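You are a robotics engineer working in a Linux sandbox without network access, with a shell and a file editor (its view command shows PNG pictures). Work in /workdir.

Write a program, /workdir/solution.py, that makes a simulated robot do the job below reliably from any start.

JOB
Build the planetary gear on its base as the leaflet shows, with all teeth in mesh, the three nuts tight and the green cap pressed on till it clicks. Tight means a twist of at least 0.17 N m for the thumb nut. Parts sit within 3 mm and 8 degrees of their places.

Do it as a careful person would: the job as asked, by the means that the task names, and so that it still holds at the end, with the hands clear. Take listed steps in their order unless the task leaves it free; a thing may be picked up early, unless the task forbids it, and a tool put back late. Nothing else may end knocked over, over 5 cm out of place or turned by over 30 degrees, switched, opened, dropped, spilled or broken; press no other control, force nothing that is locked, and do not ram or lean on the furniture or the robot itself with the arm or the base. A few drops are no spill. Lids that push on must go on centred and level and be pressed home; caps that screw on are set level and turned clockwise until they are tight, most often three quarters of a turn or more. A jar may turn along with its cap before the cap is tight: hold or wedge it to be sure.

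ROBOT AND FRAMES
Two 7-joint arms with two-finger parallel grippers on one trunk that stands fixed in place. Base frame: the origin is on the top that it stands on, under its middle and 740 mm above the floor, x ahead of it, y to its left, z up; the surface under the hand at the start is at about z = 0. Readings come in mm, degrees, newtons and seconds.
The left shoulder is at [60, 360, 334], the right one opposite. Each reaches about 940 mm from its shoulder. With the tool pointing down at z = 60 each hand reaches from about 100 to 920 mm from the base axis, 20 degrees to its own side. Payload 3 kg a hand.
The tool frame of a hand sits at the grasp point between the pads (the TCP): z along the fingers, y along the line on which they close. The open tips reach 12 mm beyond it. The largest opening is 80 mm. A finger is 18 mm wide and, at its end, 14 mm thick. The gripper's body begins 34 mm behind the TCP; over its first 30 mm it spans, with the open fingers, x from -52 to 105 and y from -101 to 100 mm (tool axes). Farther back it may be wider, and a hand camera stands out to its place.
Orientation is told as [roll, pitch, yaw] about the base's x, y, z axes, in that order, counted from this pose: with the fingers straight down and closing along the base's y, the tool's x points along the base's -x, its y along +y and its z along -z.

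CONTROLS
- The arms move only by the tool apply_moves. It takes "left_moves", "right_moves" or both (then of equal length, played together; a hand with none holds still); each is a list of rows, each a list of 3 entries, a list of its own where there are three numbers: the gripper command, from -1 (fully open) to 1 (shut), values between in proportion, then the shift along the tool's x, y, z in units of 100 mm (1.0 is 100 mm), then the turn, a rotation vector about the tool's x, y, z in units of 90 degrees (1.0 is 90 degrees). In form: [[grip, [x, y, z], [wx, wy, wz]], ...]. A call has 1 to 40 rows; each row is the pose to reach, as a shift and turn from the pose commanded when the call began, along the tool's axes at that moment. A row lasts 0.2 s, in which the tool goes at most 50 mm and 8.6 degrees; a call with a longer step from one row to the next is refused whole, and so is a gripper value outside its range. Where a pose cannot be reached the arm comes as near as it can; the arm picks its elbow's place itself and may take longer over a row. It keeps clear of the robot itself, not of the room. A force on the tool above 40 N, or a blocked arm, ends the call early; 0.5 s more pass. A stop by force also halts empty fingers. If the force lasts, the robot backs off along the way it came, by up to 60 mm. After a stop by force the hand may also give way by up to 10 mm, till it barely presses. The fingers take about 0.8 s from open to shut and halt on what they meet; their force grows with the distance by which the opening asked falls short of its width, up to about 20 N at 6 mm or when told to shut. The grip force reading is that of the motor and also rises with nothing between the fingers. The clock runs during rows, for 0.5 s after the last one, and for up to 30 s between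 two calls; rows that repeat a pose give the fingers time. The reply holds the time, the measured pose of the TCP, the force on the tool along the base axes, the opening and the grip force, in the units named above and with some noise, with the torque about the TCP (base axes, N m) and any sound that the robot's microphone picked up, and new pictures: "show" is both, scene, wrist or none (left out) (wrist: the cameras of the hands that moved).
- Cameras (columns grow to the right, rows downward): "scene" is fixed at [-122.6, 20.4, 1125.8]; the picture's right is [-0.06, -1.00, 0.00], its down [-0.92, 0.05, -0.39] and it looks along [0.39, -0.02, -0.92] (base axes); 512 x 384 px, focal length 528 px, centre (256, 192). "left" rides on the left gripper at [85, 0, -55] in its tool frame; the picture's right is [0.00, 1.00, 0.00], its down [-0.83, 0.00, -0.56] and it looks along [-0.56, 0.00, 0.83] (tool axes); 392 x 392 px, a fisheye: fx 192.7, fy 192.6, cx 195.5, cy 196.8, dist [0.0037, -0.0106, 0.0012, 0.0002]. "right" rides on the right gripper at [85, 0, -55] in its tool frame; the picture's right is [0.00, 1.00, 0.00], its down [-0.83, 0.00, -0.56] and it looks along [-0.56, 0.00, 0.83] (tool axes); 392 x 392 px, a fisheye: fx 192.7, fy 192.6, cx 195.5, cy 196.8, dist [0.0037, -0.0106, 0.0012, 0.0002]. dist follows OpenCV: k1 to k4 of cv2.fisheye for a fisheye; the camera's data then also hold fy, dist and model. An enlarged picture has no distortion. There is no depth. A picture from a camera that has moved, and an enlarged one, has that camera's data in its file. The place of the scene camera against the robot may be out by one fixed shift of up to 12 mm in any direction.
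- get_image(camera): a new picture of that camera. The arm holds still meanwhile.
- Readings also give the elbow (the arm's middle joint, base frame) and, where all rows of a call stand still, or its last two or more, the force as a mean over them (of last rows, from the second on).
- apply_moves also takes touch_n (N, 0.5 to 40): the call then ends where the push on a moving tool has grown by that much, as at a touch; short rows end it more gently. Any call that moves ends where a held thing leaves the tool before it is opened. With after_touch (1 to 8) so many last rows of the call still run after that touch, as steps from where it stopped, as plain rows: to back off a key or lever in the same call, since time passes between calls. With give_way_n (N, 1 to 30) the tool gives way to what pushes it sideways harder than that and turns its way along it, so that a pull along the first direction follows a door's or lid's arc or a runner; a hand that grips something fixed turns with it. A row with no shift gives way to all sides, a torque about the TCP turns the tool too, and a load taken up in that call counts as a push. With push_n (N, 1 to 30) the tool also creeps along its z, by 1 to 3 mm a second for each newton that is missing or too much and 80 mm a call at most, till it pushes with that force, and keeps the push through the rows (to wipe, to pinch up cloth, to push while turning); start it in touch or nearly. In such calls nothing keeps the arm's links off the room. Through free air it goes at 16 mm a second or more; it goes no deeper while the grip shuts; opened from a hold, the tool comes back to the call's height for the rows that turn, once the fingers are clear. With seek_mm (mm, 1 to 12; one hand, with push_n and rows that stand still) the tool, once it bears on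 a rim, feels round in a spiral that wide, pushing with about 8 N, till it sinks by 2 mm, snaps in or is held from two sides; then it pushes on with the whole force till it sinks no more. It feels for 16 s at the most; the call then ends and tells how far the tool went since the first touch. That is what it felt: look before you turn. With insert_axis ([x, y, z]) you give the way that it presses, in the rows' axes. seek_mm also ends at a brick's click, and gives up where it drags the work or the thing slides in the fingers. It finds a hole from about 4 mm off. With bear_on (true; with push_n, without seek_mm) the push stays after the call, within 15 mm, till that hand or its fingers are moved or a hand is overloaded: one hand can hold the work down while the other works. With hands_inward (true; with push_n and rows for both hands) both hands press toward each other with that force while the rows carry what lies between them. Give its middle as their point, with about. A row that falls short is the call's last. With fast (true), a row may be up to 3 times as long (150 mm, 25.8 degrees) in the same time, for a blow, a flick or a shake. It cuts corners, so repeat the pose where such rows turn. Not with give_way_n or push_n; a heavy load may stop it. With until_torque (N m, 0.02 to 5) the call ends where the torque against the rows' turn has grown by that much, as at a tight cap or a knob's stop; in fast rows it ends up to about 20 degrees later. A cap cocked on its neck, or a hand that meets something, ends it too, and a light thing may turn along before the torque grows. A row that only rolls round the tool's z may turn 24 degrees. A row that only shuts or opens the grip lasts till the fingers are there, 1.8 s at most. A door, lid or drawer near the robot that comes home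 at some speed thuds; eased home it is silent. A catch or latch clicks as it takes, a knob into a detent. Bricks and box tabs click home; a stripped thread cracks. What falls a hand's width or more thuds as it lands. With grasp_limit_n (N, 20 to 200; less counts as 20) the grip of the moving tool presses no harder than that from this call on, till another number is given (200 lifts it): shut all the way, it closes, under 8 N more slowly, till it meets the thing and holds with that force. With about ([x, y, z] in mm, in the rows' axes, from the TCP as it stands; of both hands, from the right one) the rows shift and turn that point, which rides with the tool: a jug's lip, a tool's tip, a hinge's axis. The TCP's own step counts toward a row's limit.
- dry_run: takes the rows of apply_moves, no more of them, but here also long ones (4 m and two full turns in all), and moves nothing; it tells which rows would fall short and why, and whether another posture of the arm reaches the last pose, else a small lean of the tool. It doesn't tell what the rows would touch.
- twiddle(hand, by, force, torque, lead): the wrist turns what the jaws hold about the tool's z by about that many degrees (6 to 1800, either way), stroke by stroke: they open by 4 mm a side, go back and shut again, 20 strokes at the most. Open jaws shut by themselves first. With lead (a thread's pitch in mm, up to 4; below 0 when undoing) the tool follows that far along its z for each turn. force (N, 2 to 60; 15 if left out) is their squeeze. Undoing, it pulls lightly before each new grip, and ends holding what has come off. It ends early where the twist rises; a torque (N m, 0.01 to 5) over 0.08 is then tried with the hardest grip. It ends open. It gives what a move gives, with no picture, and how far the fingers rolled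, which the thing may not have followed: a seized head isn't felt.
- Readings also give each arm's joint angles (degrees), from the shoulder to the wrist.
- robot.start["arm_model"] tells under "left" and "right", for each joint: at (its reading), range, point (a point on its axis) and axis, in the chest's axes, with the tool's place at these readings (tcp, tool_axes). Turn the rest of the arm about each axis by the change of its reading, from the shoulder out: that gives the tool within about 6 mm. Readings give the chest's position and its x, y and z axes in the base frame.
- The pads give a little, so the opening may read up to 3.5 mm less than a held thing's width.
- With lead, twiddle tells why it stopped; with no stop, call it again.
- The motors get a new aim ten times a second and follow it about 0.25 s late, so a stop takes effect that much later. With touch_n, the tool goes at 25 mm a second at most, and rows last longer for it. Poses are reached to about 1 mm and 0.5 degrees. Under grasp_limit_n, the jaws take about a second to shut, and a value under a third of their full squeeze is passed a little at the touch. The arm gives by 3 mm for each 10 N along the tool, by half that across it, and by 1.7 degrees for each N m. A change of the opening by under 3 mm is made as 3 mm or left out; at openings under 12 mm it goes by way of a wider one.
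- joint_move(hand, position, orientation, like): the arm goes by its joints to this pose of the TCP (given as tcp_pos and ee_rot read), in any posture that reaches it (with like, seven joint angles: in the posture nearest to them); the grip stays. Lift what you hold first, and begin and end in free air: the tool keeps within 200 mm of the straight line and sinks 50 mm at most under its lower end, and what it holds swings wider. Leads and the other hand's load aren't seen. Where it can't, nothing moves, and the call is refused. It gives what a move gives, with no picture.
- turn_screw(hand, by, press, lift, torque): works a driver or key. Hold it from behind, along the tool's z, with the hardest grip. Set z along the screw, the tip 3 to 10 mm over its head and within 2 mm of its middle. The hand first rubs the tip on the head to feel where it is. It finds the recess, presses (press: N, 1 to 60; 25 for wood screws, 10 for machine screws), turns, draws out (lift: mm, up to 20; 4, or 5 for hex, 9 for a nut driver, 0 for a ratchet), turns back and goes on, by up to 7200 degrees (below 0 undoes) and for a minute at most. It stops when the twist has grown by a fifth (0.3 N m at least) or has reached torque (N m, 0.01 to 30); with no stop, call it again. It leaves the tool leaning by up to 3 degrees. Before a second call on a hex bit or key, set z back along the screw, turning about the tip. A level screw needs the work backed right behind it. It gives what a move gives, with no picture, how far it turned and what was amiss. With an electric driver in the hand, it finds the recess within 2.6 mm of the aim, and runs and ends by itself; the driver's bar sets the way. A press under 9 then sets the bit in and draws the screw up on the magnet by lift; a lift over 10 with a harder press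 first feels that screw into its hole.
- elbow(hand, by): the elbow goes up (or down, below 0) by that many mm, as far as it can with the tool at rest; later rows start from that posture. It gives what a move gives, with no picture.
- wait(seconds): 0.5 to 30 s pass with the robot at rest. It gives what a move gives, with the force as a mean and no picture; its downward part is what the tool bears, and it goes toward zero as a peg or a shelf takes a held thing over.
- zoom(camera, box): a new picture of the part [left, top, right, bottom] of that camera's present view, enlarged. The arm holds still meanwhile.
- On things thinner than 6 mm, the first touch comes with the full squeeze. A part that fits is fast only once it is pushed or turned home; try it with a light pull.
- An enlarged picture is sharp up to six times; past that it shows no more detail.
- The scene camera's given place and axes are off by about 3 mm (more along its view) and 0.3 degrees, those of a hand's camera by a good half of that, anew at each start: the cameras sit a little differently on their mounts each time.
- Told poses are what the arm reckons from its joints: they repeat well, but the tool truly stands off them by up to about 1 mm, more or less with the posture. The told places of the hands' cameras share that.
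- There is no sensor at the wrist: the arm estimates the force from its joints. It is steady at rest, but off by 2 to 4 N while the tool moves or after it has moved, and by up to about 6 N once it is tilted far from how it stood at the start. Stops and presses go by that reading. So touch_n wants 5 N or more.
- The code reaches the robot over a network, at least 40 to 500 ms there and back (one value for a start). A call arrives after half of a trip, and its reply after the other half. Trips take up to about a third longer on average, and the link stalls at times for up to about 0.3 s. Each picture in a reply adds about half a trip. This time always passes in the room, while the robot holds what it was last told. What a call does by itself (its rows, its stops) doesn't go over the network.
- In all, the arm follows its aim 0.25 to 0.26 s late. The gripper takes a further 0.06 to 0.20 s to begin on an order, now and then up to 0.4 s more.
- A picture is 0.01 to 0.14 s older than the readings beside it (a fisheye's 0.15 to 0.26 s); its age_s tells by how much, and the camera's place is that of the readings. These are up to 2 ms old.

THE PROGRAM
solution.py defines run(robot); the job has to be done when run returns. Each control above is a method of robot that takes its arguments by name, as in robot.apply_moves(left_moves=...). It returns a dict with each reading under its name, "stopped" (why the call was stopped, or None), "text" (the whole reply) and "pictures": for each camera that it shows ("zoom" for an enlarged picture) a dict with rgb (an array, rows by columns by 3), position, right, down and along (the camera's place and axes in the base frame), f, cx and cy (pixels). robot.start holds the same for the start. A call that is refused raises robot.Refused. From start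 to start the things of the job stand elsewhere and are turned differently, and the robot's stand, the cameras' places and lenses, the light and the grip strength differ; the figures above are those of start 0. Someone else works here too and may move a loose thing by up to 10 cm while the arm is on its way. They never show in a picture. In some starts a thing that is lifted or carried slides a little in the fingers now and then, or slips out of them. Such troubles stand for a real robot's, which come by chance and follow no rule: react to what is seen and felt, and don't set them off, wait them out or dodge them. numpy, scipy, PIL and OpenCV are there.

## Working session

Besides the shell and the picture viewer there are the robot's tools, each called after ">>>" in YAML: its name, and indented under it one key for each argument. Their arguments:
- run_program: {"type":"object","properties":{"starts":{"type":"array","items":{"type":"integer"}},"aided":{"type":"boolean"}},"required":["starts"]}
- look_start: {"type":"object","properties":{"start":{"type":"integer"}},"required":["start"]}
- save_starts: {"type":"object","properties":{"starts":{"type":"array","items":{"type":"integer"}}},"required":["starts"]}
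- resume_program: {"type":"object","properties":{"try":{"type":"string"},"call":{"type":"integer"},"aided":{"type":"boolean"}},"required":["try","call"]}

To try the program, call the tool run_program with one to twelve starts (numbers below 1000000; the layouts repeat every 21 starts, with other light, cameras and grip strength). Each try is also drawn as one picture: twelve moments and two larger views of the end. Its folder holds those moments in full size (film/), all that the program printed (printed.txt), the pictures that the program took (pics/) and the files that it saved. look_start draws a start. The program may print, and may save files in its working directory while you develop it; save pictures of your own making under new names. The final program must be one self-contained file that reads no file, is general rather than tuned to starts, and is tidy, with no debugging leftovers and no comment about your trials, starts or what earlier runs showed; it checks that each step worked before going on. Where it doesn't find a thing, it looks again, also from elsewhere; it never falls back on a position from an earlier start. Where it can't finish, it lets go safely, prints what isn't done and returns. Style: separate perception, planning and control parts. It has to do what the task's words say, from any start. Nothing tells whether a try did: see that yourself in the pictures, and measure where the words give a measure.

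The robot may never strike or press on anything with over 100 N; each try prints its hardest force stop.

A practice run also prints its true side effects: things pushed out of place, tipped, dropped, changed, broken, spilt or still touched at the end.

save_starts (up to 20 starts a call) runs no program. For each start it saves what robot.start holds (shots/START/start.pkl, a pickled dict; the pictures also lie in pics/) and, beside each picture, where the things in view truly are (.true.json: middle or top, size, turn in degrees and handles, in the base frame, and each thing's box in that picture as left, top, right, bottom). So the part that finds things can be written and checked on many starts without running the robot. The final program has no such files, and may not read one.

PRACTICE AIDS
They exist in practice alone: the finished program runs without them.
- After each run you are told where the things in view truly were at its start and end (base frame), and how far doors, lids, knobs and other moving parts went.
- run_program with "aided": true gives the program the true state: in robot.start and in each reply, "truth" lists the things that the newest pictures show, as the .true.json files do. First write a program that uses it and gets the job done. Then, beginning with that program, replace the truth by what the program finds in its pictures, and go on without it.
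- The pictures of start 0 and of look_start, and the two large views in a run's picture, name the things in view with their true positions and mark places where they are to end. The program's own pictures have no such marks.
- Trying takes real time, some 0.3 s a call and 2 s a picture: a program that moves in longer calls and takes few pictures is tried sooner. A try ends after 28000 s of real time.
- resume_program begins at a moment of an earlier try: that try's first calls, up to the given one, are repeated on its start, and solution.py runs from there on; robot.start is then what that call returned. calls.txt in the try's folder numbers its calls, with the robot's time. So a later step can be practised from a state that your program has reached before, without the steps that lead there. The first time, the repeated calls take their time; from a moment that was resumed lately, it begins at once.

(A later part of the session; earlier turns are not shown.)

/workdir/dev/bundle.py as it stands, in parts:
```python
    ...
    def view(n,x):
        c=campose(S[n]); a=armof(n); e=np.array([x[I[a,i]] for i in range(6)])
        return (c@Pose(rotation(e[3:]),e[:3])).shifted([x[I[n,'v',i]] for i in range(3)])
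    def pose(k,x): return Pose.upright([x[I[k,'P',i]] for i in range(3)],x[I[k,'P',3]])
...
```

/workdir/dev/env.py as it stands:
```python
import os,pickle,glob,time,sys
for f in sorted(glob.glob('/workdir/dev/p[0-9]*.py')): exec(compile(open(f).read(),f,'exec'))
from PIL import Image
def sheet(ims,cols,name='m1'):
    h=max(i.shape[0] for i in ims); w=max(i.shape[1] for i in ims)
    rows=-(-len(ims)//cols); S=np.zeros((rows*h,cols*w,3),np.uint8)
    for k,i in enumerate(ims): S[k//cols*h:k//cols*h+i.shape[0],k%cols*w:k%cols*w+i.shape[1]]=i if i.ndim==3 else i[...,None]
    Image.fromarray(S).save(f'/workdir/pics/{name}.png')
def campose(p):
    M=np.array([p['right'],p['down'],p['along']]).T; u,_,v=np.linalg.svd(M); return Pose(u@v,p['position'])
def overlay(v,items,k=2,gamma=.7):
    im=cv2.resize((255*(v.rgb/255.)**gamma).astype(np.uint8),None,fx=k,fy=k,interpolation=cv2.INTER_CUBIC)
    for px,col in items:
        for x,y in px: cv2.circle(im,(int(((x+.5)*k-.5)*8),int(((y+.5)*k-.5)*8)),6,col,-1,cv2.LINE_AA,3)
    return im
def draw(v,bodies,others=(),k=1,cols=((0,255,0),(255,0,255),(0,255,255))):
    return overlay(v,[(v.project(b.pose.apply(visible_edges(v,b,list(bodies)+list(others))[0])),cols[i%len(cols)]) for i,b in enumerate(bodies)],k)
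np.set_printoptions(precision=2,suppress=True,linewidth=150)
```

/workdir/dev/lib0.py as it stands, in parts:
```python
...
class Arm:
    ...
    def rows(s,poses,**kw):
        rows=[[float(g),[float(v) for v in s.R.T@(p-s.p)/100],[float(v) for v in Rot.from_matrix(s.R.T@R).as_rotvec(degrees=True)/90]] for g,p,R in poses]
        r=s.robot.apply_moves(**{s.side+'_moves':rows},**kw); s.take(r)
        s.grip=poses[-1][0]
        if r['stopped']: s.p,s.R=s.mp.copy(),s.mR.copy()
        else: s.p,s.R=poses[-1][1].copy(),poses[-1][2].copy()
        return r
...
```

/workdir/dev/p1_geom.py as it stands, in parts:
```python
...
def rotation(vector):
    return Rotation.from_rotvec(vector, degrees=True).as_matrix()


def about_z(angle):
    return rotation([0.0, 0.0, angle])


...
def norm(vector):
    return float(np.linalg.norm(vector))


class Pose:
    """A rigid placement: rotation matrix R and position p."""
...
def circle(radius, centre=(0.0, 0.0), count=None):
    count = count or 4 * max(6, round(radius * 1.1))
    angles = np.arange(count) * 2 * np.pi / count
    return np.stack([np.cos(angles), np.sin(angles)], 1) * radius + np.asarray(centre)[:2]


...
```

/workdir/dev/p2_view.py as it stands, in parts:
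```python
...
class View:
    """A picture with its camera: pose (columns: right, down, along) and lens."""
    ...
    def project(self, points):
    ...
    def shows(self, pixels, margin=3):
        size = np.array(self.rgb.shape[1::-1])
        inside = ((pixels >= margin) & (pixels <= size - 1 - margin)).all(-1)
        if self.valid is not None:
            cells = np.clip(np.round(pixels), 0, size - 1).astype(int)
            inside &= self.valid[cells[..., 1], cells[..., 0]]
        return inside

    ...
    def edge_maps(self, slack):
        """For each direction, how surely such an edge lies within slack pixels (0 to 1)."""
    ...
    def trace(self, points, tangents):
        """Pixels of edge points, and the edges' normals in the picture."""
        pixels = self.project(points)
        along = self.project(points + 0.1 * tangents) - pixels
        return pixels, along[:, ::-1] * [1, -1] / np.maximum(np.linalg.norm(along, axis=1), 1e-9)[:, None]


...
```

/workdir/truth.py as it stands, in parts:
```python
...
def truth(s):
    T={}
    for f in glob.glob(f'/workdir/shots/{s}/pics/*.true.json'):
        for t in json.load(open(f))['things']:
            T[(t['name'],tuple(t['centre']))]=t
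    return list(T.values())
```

View /workdir/start0/pics/000_scene.png

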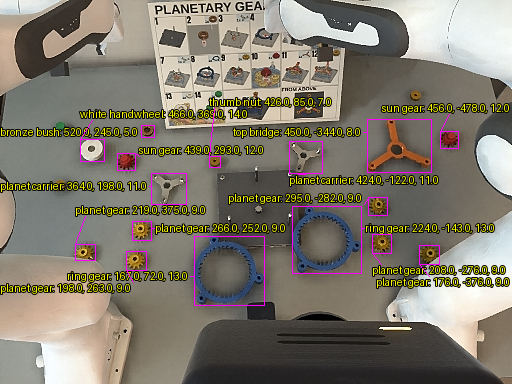

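```bash
cd /workdir; cat > dev/v1.py <<'E'
exec(open('/workdir/dev/env.py').read())
ims=[]
for s in (1,5,9,12):
    d=pickle.load(open(f'/workdir/runs/006_start{s}/shots.pkl','rb'))
    ims+=[d['survey_left']['rgb'],d['survey_right']['rgb']]
d=pickle.load(open(f'/workdir/runs/007_start0/shots.pkl','rb')); ims.append(d['survey_left']['rgb']); print({k:v for k,v in d['survey_left'].items() if k!='rgb'})
sheet(ims,3)
ims=[]
for s in range(20):
    st=pickle.load(open(f'/workdir/shots/{s}/start.pkl','rb'))
    ims.append(st['pictures']['scene']['rgb'])
    print(s,st['left_tcp_pos'],st['left_ee_rot'],st['right_tcp_pos'],st['right_ee_rot'],np.round(st['pictures']['scene']['position']))
sheet(ims[:12],3,'m2')
E
python3 dev/v1.py
```

```text
{'position': array([369.4, 299.6, 410.5]), 'right': array([ 0.,  1., -0.]), 'down': array([ 0.97, -0.  ,  0.25]), 'along': array([ 0.25, -0.  , -0.97]), 'f': 192.7, 'cx': 195.5, 'cy': 196.8, 'fy': 192.6, 'dist': array([ 0.  , -0.01,  0.  ,  0.  ]), 'model': 'fisheye', 'age_s': 0.203}
0 [526.0, 323.0, 312.2] [0.0, 0.0, 0.0] [543.8, -133.3, 295.6] [0.0, 0.0, 0.0] [-123.   20. 1126.]
1 [572.8, 328.0, 374.5] [-0.1, 0.0, 0.0] [580.7, -119.5, 350.0] [0.0, 0.0, 0.0] [   3. -770.  764.]
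2 [604.1, 339.9, 363.3] [0.0, 0.1, -0.1] [596.7, -213.4, 319.6] [-0.1, 0.0, 0.1] [  -7.   75. 1127.]
3 [557.8, 246.0, 287.9] [0.0, 0.1, 0.0] [560.3, -159.5, 291.8] [0.0, 0.0, 0.0] [   7.   80. 1175.]
4 [564.7, 260.6, 276.6] [0.0, 0.0, 0.1] [635.9, -279.6, 379.9] [0.0, 0.0, 0.1] [ -19. -908.  752.]
5 [523.8, 400.1, 290.2] [0.0, 0.0, 0.0] [668.6, -164.0, 374.3] [0.0, 0.0, 0.0] [-93.   4. 881.]
6 [488.5, 275.7, 368.1] [0.0, 0.0, 0.0] [625.6, -174.9, 309.4] [0.0, 0.0, 0.0] [ -12.   56. 1168.]
7 [532.2, 257.6, 355.1] [0.0, 0.0, 0.0] [549.6, -149.0, 299.4] [0.0, 0.1, 0.0] [-285. 1499.  882.]
8 [521.0, 99.4, 317.8] [0.0, 0.0, 0.0] [567.0, -309.4, 321.2] [0.0, 0.0, 0.0] [ 90. 643. 740.]
9 [420.2, 541.9, 353.3] [0.0, 0.0, 0.1] [550.1, 46.4, 293.7] [0.0, -0.1, -0.1] [-44. 813. 867.]
10 [468.9, 253.4, 382.3] [0.0, 0.0, 0.0] [566.0, -208.8, 357.5] [0.0, 0.0, 0.1] [  55. -782.  786.]
11 [637.5, 165.7, 312.7] [0.0, 0.0, 0.0] [509.7, -316.7, 347.0] [0.0, 0.0, 0.0] [ -14.   30. 1125.]
12 [435.1, 470.4, 356.9] [0.0, -0.1, 0.3] [587.9, 32.6, 355.1] [0.0, 0.0, 0.1] [ 36. 853. 912.]
13 [441.5, 312.3, 344.6] [0.0, 0.0, 0.0] [651.0, -172.7, 348.6] [0.0, 0.0, 0.0] [-58. 796. 686.]
14 [567.1, 351.5, 348.7] [0.0, 0.0, 0.0] [581.6, -114.0, 381.6] [0.1, 0.0, 0.0] [  -92. -1236.   489.]
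15 [536.0, 284.2, 279.5] [0.0, 0.0, 0.0] [589.1, -192.6, 364.2] [0.0, 0.0, -0.1] [  46.   48. 1156.]
16 [578.4, 296.8, 287.5] [0.0, 0.0, 0.0] [613.6, -206.7, 373.4] [0.0, 0.0, 0.0] [  10.  -27. 1147.]
17 [520.0, 237.5, 381.8] [0.0, 0.0, 0.0] [490.2, -184.2, 332.4] [0.0, 0.0, 0.0] [-93.   7. 882.]
18 [590.7, 374.2, 316.2] [0.0, 0.0, 0.0] [582.5, -201.5, 288.9] [0.0, 0.0, 0.0] [  30.   58. 1149.]
19 [430.8, 357.0, 340.4] [-0.1, -0.2, 0.1] [516.5, -99.3, 323.7] [0.0, 0.0, 0.0] [  -6.   24. 1147.]
```

View /workdir/pics/m1.png

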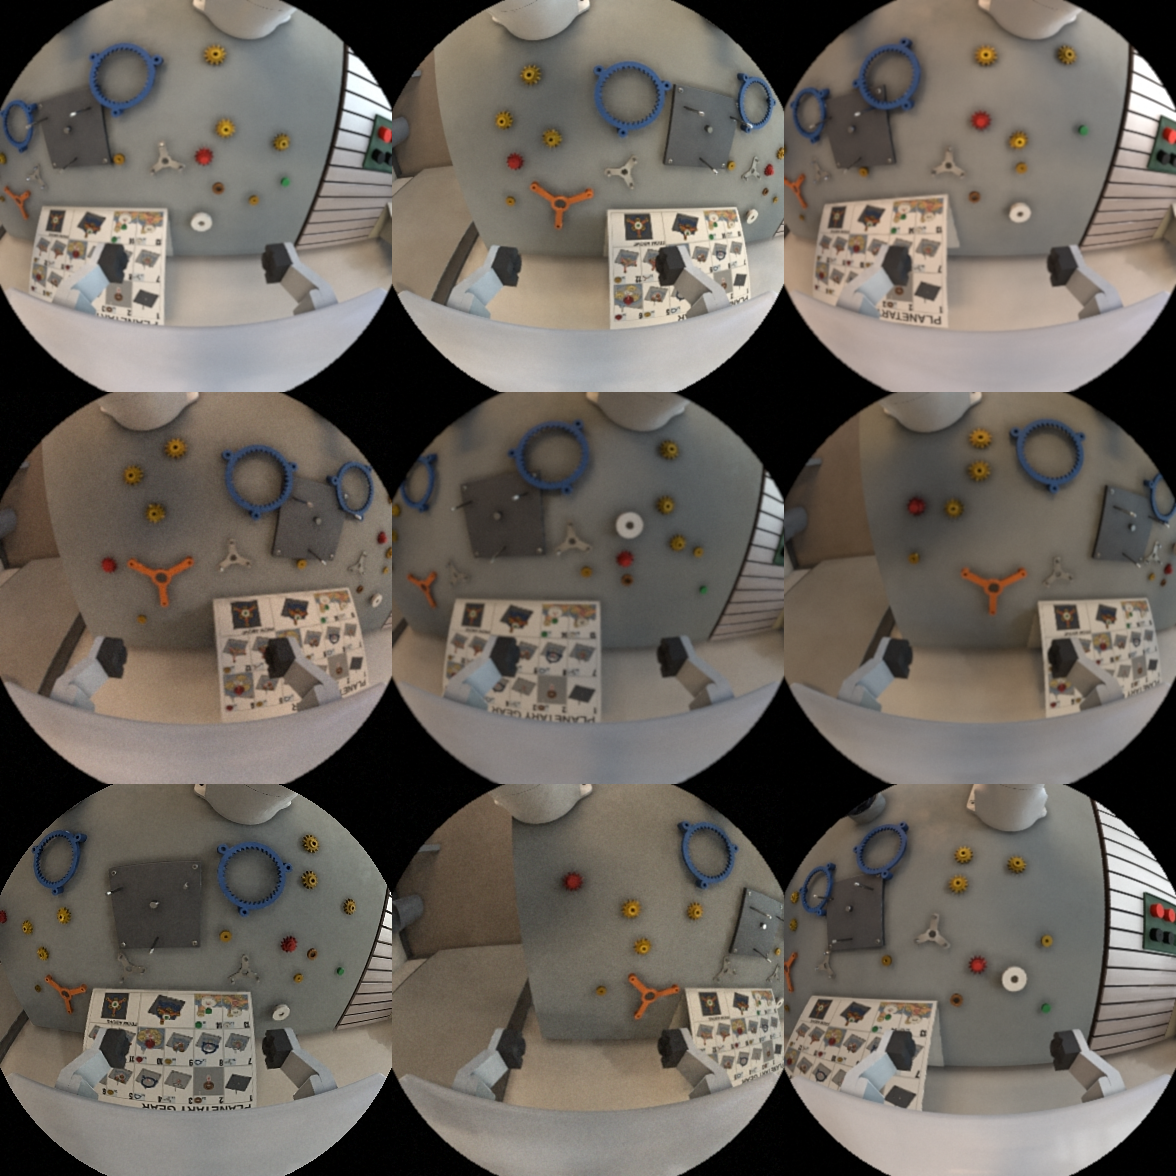

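View /workdir/pics/m2.png

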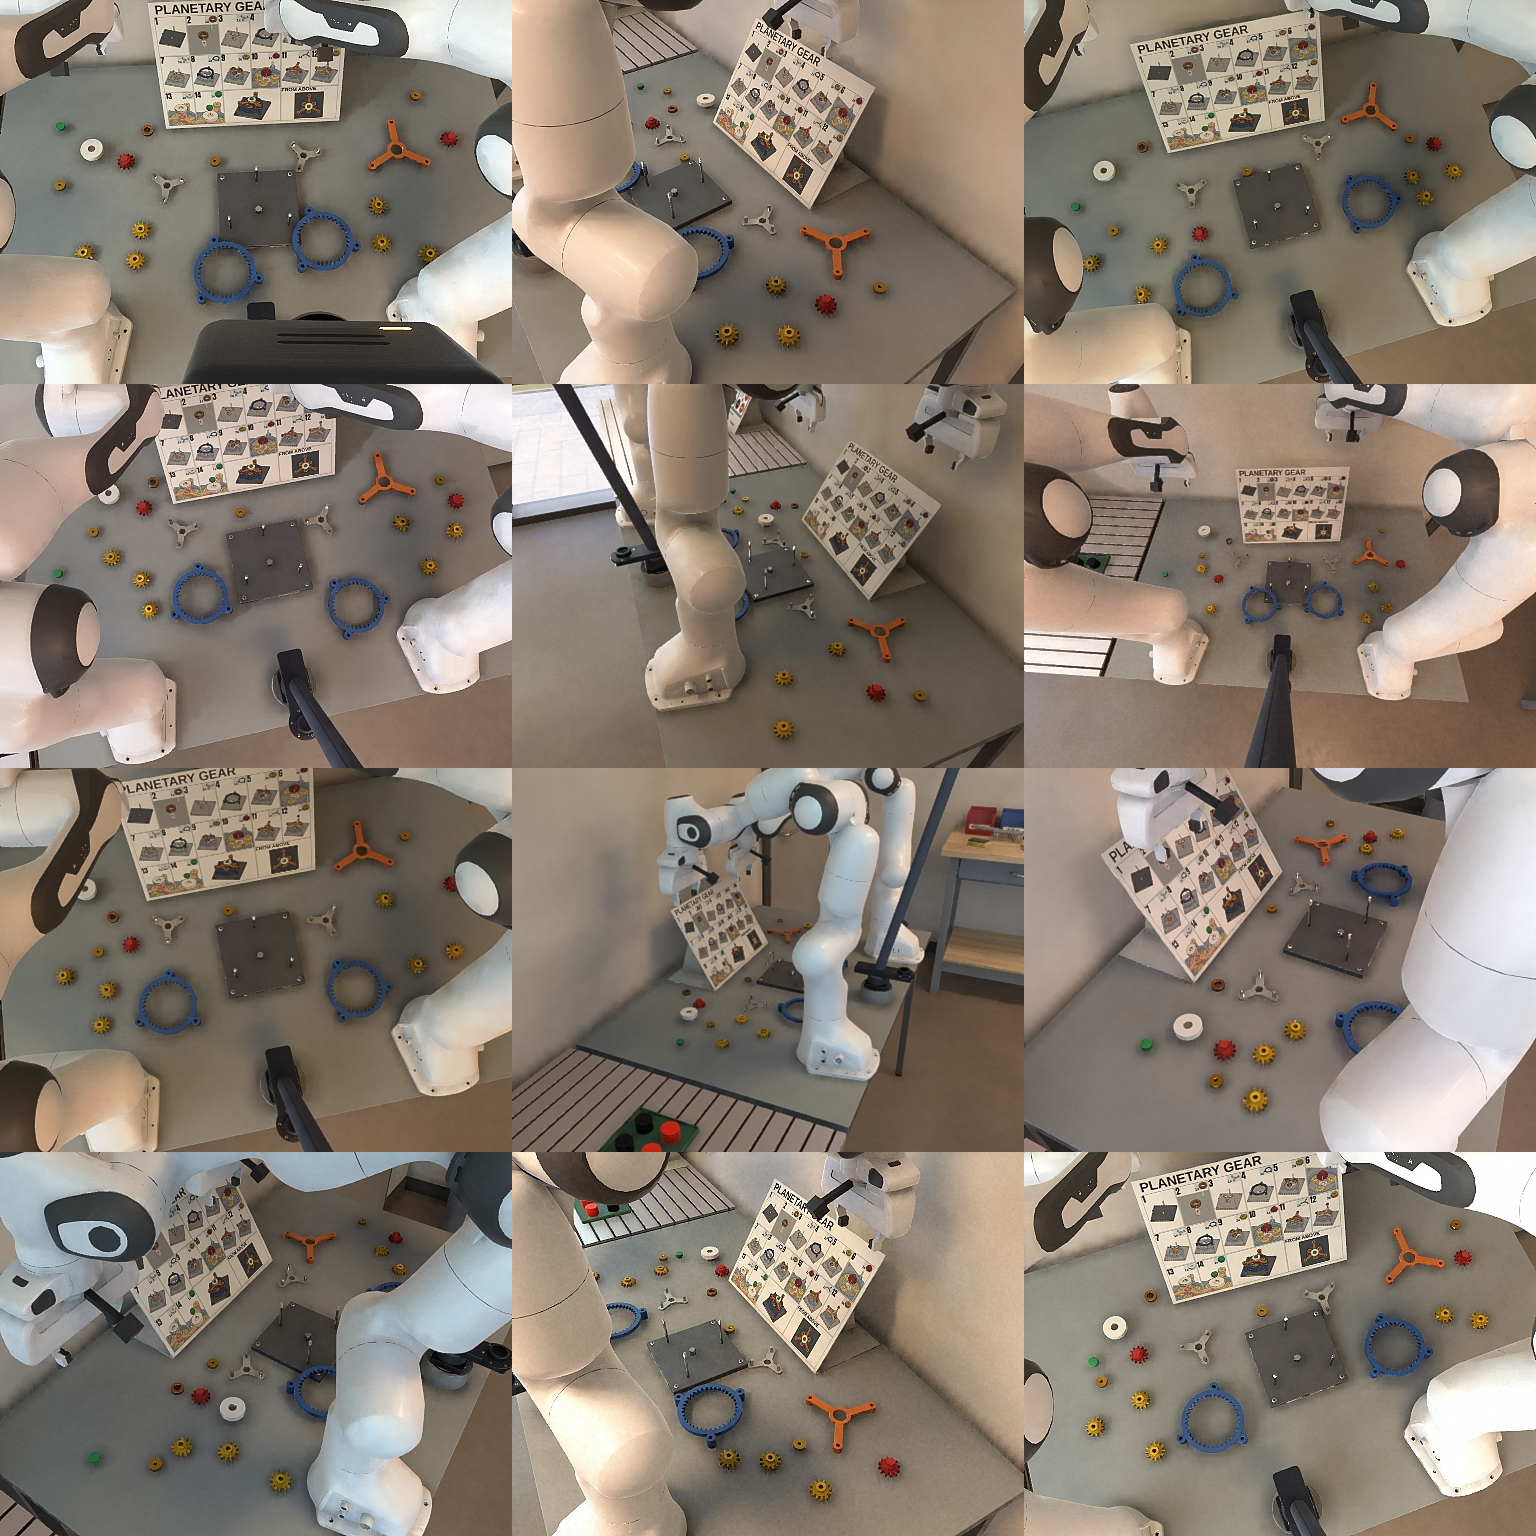

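```bash
cd /workdir; cat > dev/v2.py <<'E'
exec(open('/workdir/dev/env.py').read())
sys.path.insert(0,'/workdir'); from truth import truth
st=pickle.load(open('/workdir/shots/0/start.pkl','rb'))
for side in ('left',): 
    m=st['arm_model'][side]
    print(m)
V=[]
for s in (1,5,9,12):
    d=pickle.load(open(f'/workdir/runs/006_start{s}/shots.pkl','rb'))
    V+=[(s,d['survey_left']),(s,d['survey_right'])]
d=pickle.load(open(f'/workdir/runs/007_start0/shots.pkl','rb')); V.append((0,d['survey_left']))
def overhead(view,cell=2.0):
    eye=view.pose.p
    xs=np.arange(70,720,cell); ys=np.arange(eye[1]-440,eye[1]+440,cell)
    P=np.stack(np.broadcast_arrays(xs[:,None],ys[None,:],0.),-1)
    px=view.project(P).astype(np.float32)
    rgb=cv2.remap(view.rgb,px[...,0],px[...,1],cv2.INTER_CUBIC)
    pic=dict(rgb=rgb,f=eye[2]/cell,cx=(eye[1]-ys[0])/cell+.5,cy=(eye[0]-xs[0])/cell+.5)
    return View(pic,Pose([[0,1,0],[1,0,0],[0,0,-1]],eye))
ims=[];rows={}
for s,p in V:
    v=View(p,campose(p)); o=overhead(v); ims.append(o.rgb)
    img=cv2.GaussianBlur(o.rgb.astype(np.float32),(0,0),.8)
    grey=np.median(img[30:200,100:340].reshape(-1,3),0)
    n=img/grey
    for t in truth(s):
        c=np.array(t['centre']); 
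        if abs(c[1]-v.pose.p[1])>380: continue
        r={'ring gear':61,'white handwheel':18,'planet gear':12,'sun gear':10,'top bridge':18,'bronze bush':11,'thumb nut':8,'planet carrier':12}.get(t['name'],5)
        h={'ring gear':25,'white handwheel':28,'planet gear':10,'sun gear':15,'top bridge':15,'bronze bush':9,'thumb nut':13,'planet carrier':5}.get(t['name'],16)
        u=np.round(o.project(np.c_[circle(r,c),np.full(len(circle(r)),h)])).astype(int)
        if not o.shows(u).all(): continue
        col=np.median(n[u[:,1],u[:,0]],0)
        hsv=cv2.cvtColor(col[None,None].astype(np.float32),cv2.COLOR_RGB2HSV)[0,0]
        rows.setdefault(t['name'],[]).append(hsv)
    print(s,grey)
for k,r in rows.items(): r=np.array(r); print(k,len(r),r.min(0),np.median(r,0),r.max(0))
sheet(ims,3)
E
python3 dev/v2.py
```

```text
{'at': [0.03, -12.42, 4.35, 135.56, 1.11, 56.8, 3.65], 'range': [[-164.0, 164.0], [-99.0, 99.0], [-164.0, 164.0], [6.0, 174.0], [-164.0, 164.0], [-33.0, 179.0], [-209.0, 119.0]], 'point': [[60.0, 360.0, 0.0], [60.0, 360.0, 0.0], [-8.0, 360.0, 308.6], [72.4, 353.7, 326.3], [438.1, 328.7, 185.3], [438.1, 328.7, 185.3], [526.0, 323.0, 78.3]], 'axis': [[0.0, 0.0, -1.0], [0.0006, 1.0, 0.0], [0.2151, -0.0001, -0.9766], [0.0746, 0.9971, 0.0163], [-0.8353, 0.0536, 0.5471], [0.064, 0.998, 0.0], [-0.0006, 0.0, 1.0]], 'slides': [False, False, False, False, False, False, False], 'tcp': [526.0, 323.0, -21.7], 'tool_axes': [[-1.0, 0.0004, -0.0006], [0.0004, 1.0, 0.0], [0.0006, 0.0, -1.0]]}
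1 [124.4  126.95 121.48]
1 [112.26 107.5   99.61]
5 [131.13 122.54 110.46]
5 [95.81 83.5  74.8 ]
9 [83.79 81.17 75.76]
9 [91.88 83.57 74.29]
12 [87.09 84.67 79.76]
12 [105.    96.22  84.35]
0 [109.19 108.11 100.77]
bronze bush 5 [22.95  0.42  0.81] [23.59  0.48  0.85] [31.46  0.53  1.07]
planet carrier 11 [18.4   0.03  0.92] [33.51  0.09  1.07] [112.     0.15   1.15]
ring gear 10 [215.04   0.3    0.7 ] [219.26   0.47   0.93] [227.15   0.51   1.07]
planet gear 25 [37.32  0.56  0.88] [42.22  0.73  1.11] [44.76  0.82  1.37]
sun gear 9 [1.49 0.67 0.8 ] [2.91 0.7  1.04] [359.88   0.76   1.14]
white handwheel 5 [18.05  0.01  1.61] [59.29  0.04  1.78] [352.35   0.07   1.86]
thumb nut 10 [35.63  0.57  0.83] [38.21  0.65  1.09] [43.87  0.72  1.36]
top bridge 4 [30.    0.4   0.86] [30.69  0.43  0.95] [32.33  0.47  1.01]
```

View /workdir/pics/m1.png

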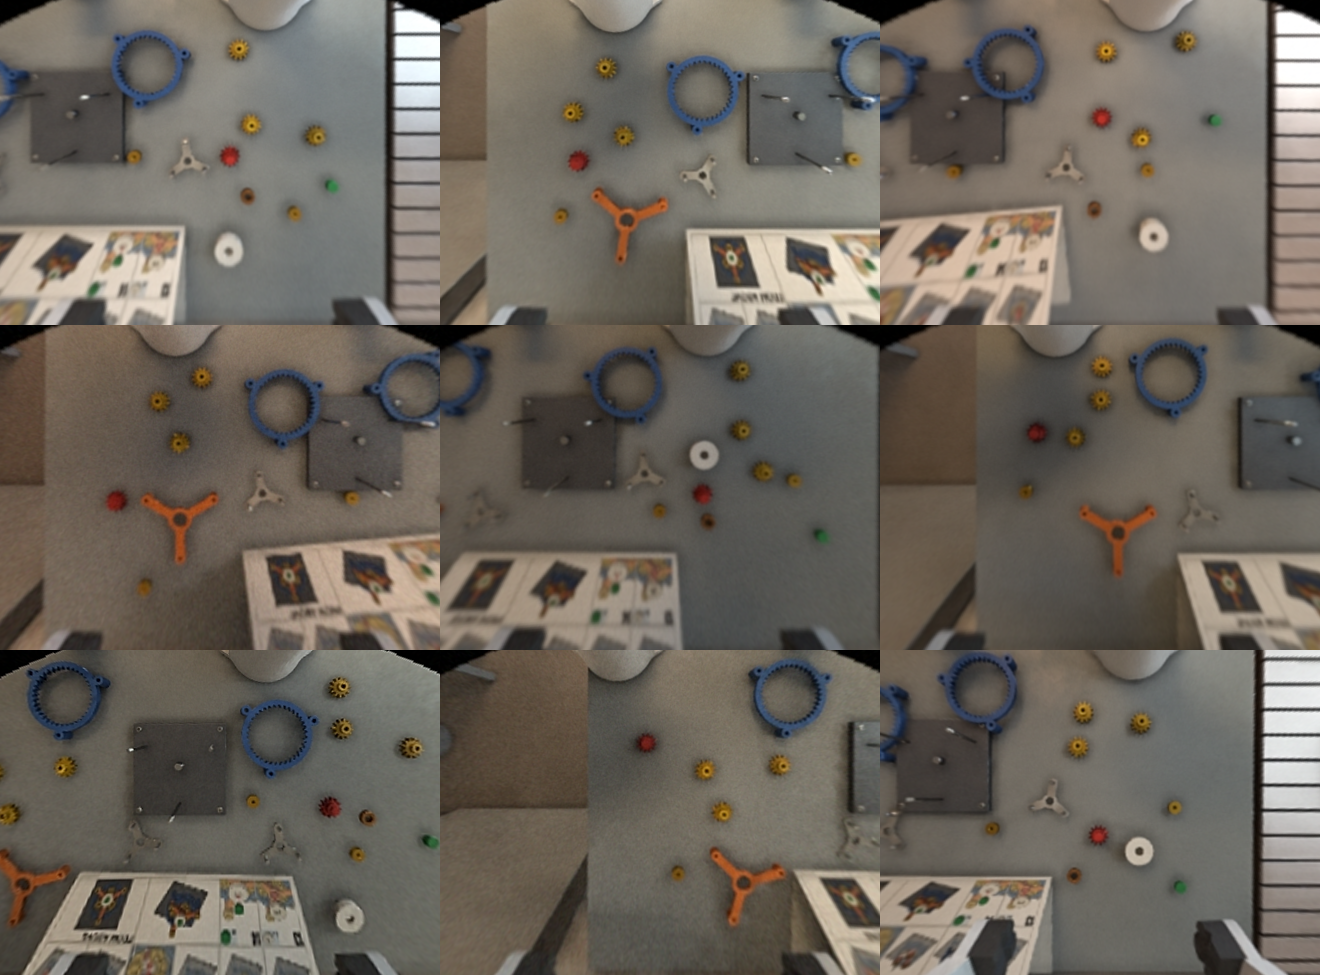

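```bash
cd /workdir; cat > dev/v3.py <<'E'
exec(open('/workdir/dev/env.py').read())
ims=[]
for s in (4,5):
    st=pickle.load(open(f'/workdir/shots/{s}/start.pkl','rb'))
    for c in ('scene','left','right'): ims.append(st['pictures'][c]['rgb'])
sheet(ims,3)
from scipy.optimize import least_squares, minimize
# leaflet params: x,y,yaw,lean,w,h,z0
def outline(q,n=30):
    x,y,yaw,lean,w,h,z0=q
    R=about_z(yaw)@rotation([0,lean-90,0])
    c=np.array([[0,-w/2,0],[h,-w/2,0],[h,w/2,0],[0,w/2,0]])@R.T+[x,y,z0]
    P=np.vstack([np.linspace(c[i],c[(i+1)%4],n+2)[1:-1] for i in range(4)])
    T=np.repeat([ (c[(i+1)%4]-c[i])/norm(c[(i+1)%4]-c[i]) for i in range(4)],n,0)
    return P,T
ims=[]
for s,q0 in ((5,[505,-20,5,30,420,297,3]),(9,[525,100,0,30,420,297,3]),(1,[520,0,0,30,420,297,3]),(12,[520,190,0,30,420,297,3])):
    st=pickle.load(open(f'/workdir/shots/{s}/start.pkl','rb')); d=pickle.load(open(f'/workdir/runs/006_start{s}/shots.pkl','rb'))
    V=[View(p,campose(p)) for p in (st['pictures']['scene'],st['pictures']['left'],st['pictures']['right'],d['survey_left'],d['survey_right'])]
    def sc(q,M):
        P,T=outline(q); tot=0
        for v,m in zip(V,M):
            u,n=v.trace(P,T); ok=v.shows(u); b=np.round(np.arctan2(n[:,1],n[:,0])/np.pi*12).astype(int)%12
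            u=np.round(u[ok]).astype(int); tot+=m[b[ok],u[:,1],u[:,0]].sum()
        return tot
    rng=np.random.default_rng(0); q=np.array(q0,float)
    for slack,sd,n in ((6,[20,40,4,3,15,15,2],3000),(3,[4,6,1,1,6,6,2],2000),(0,[1.5,2,.3,.4,2,2,1.5],3000)):
        M=[v.edge_maps(slack) for v in V]; best=sc(q,M)
        for k in range(n):
            t=q+rng.normal(size=7)*sd*(rng.random(7)<.5); b=sc(t,M)
            if b>best: best,q=b,t
    print(s,q,best)
    ims+=[overlay(v,[(v.project(outline(q)[0]),(0,255,0))],1) for v in (V[0],V[3],V[4])]
sheet(ims,3,'m2')
E
python3 dev/v3.py
```

```text
5 [497.81 -16.51   5.8   29.67 421.9  302.46   2.05] 334.9782
9 [522.13  90.93  -0.09  29.78 422.77 236.72   5.17] 355.33304
1 [521.51  -8.51   0.06  29.41 419.92 300.98   5.48] 392.10223
12 [510.12 202.96  -1.21  30.68 418.34 272.39   7.97] 333.3053
```

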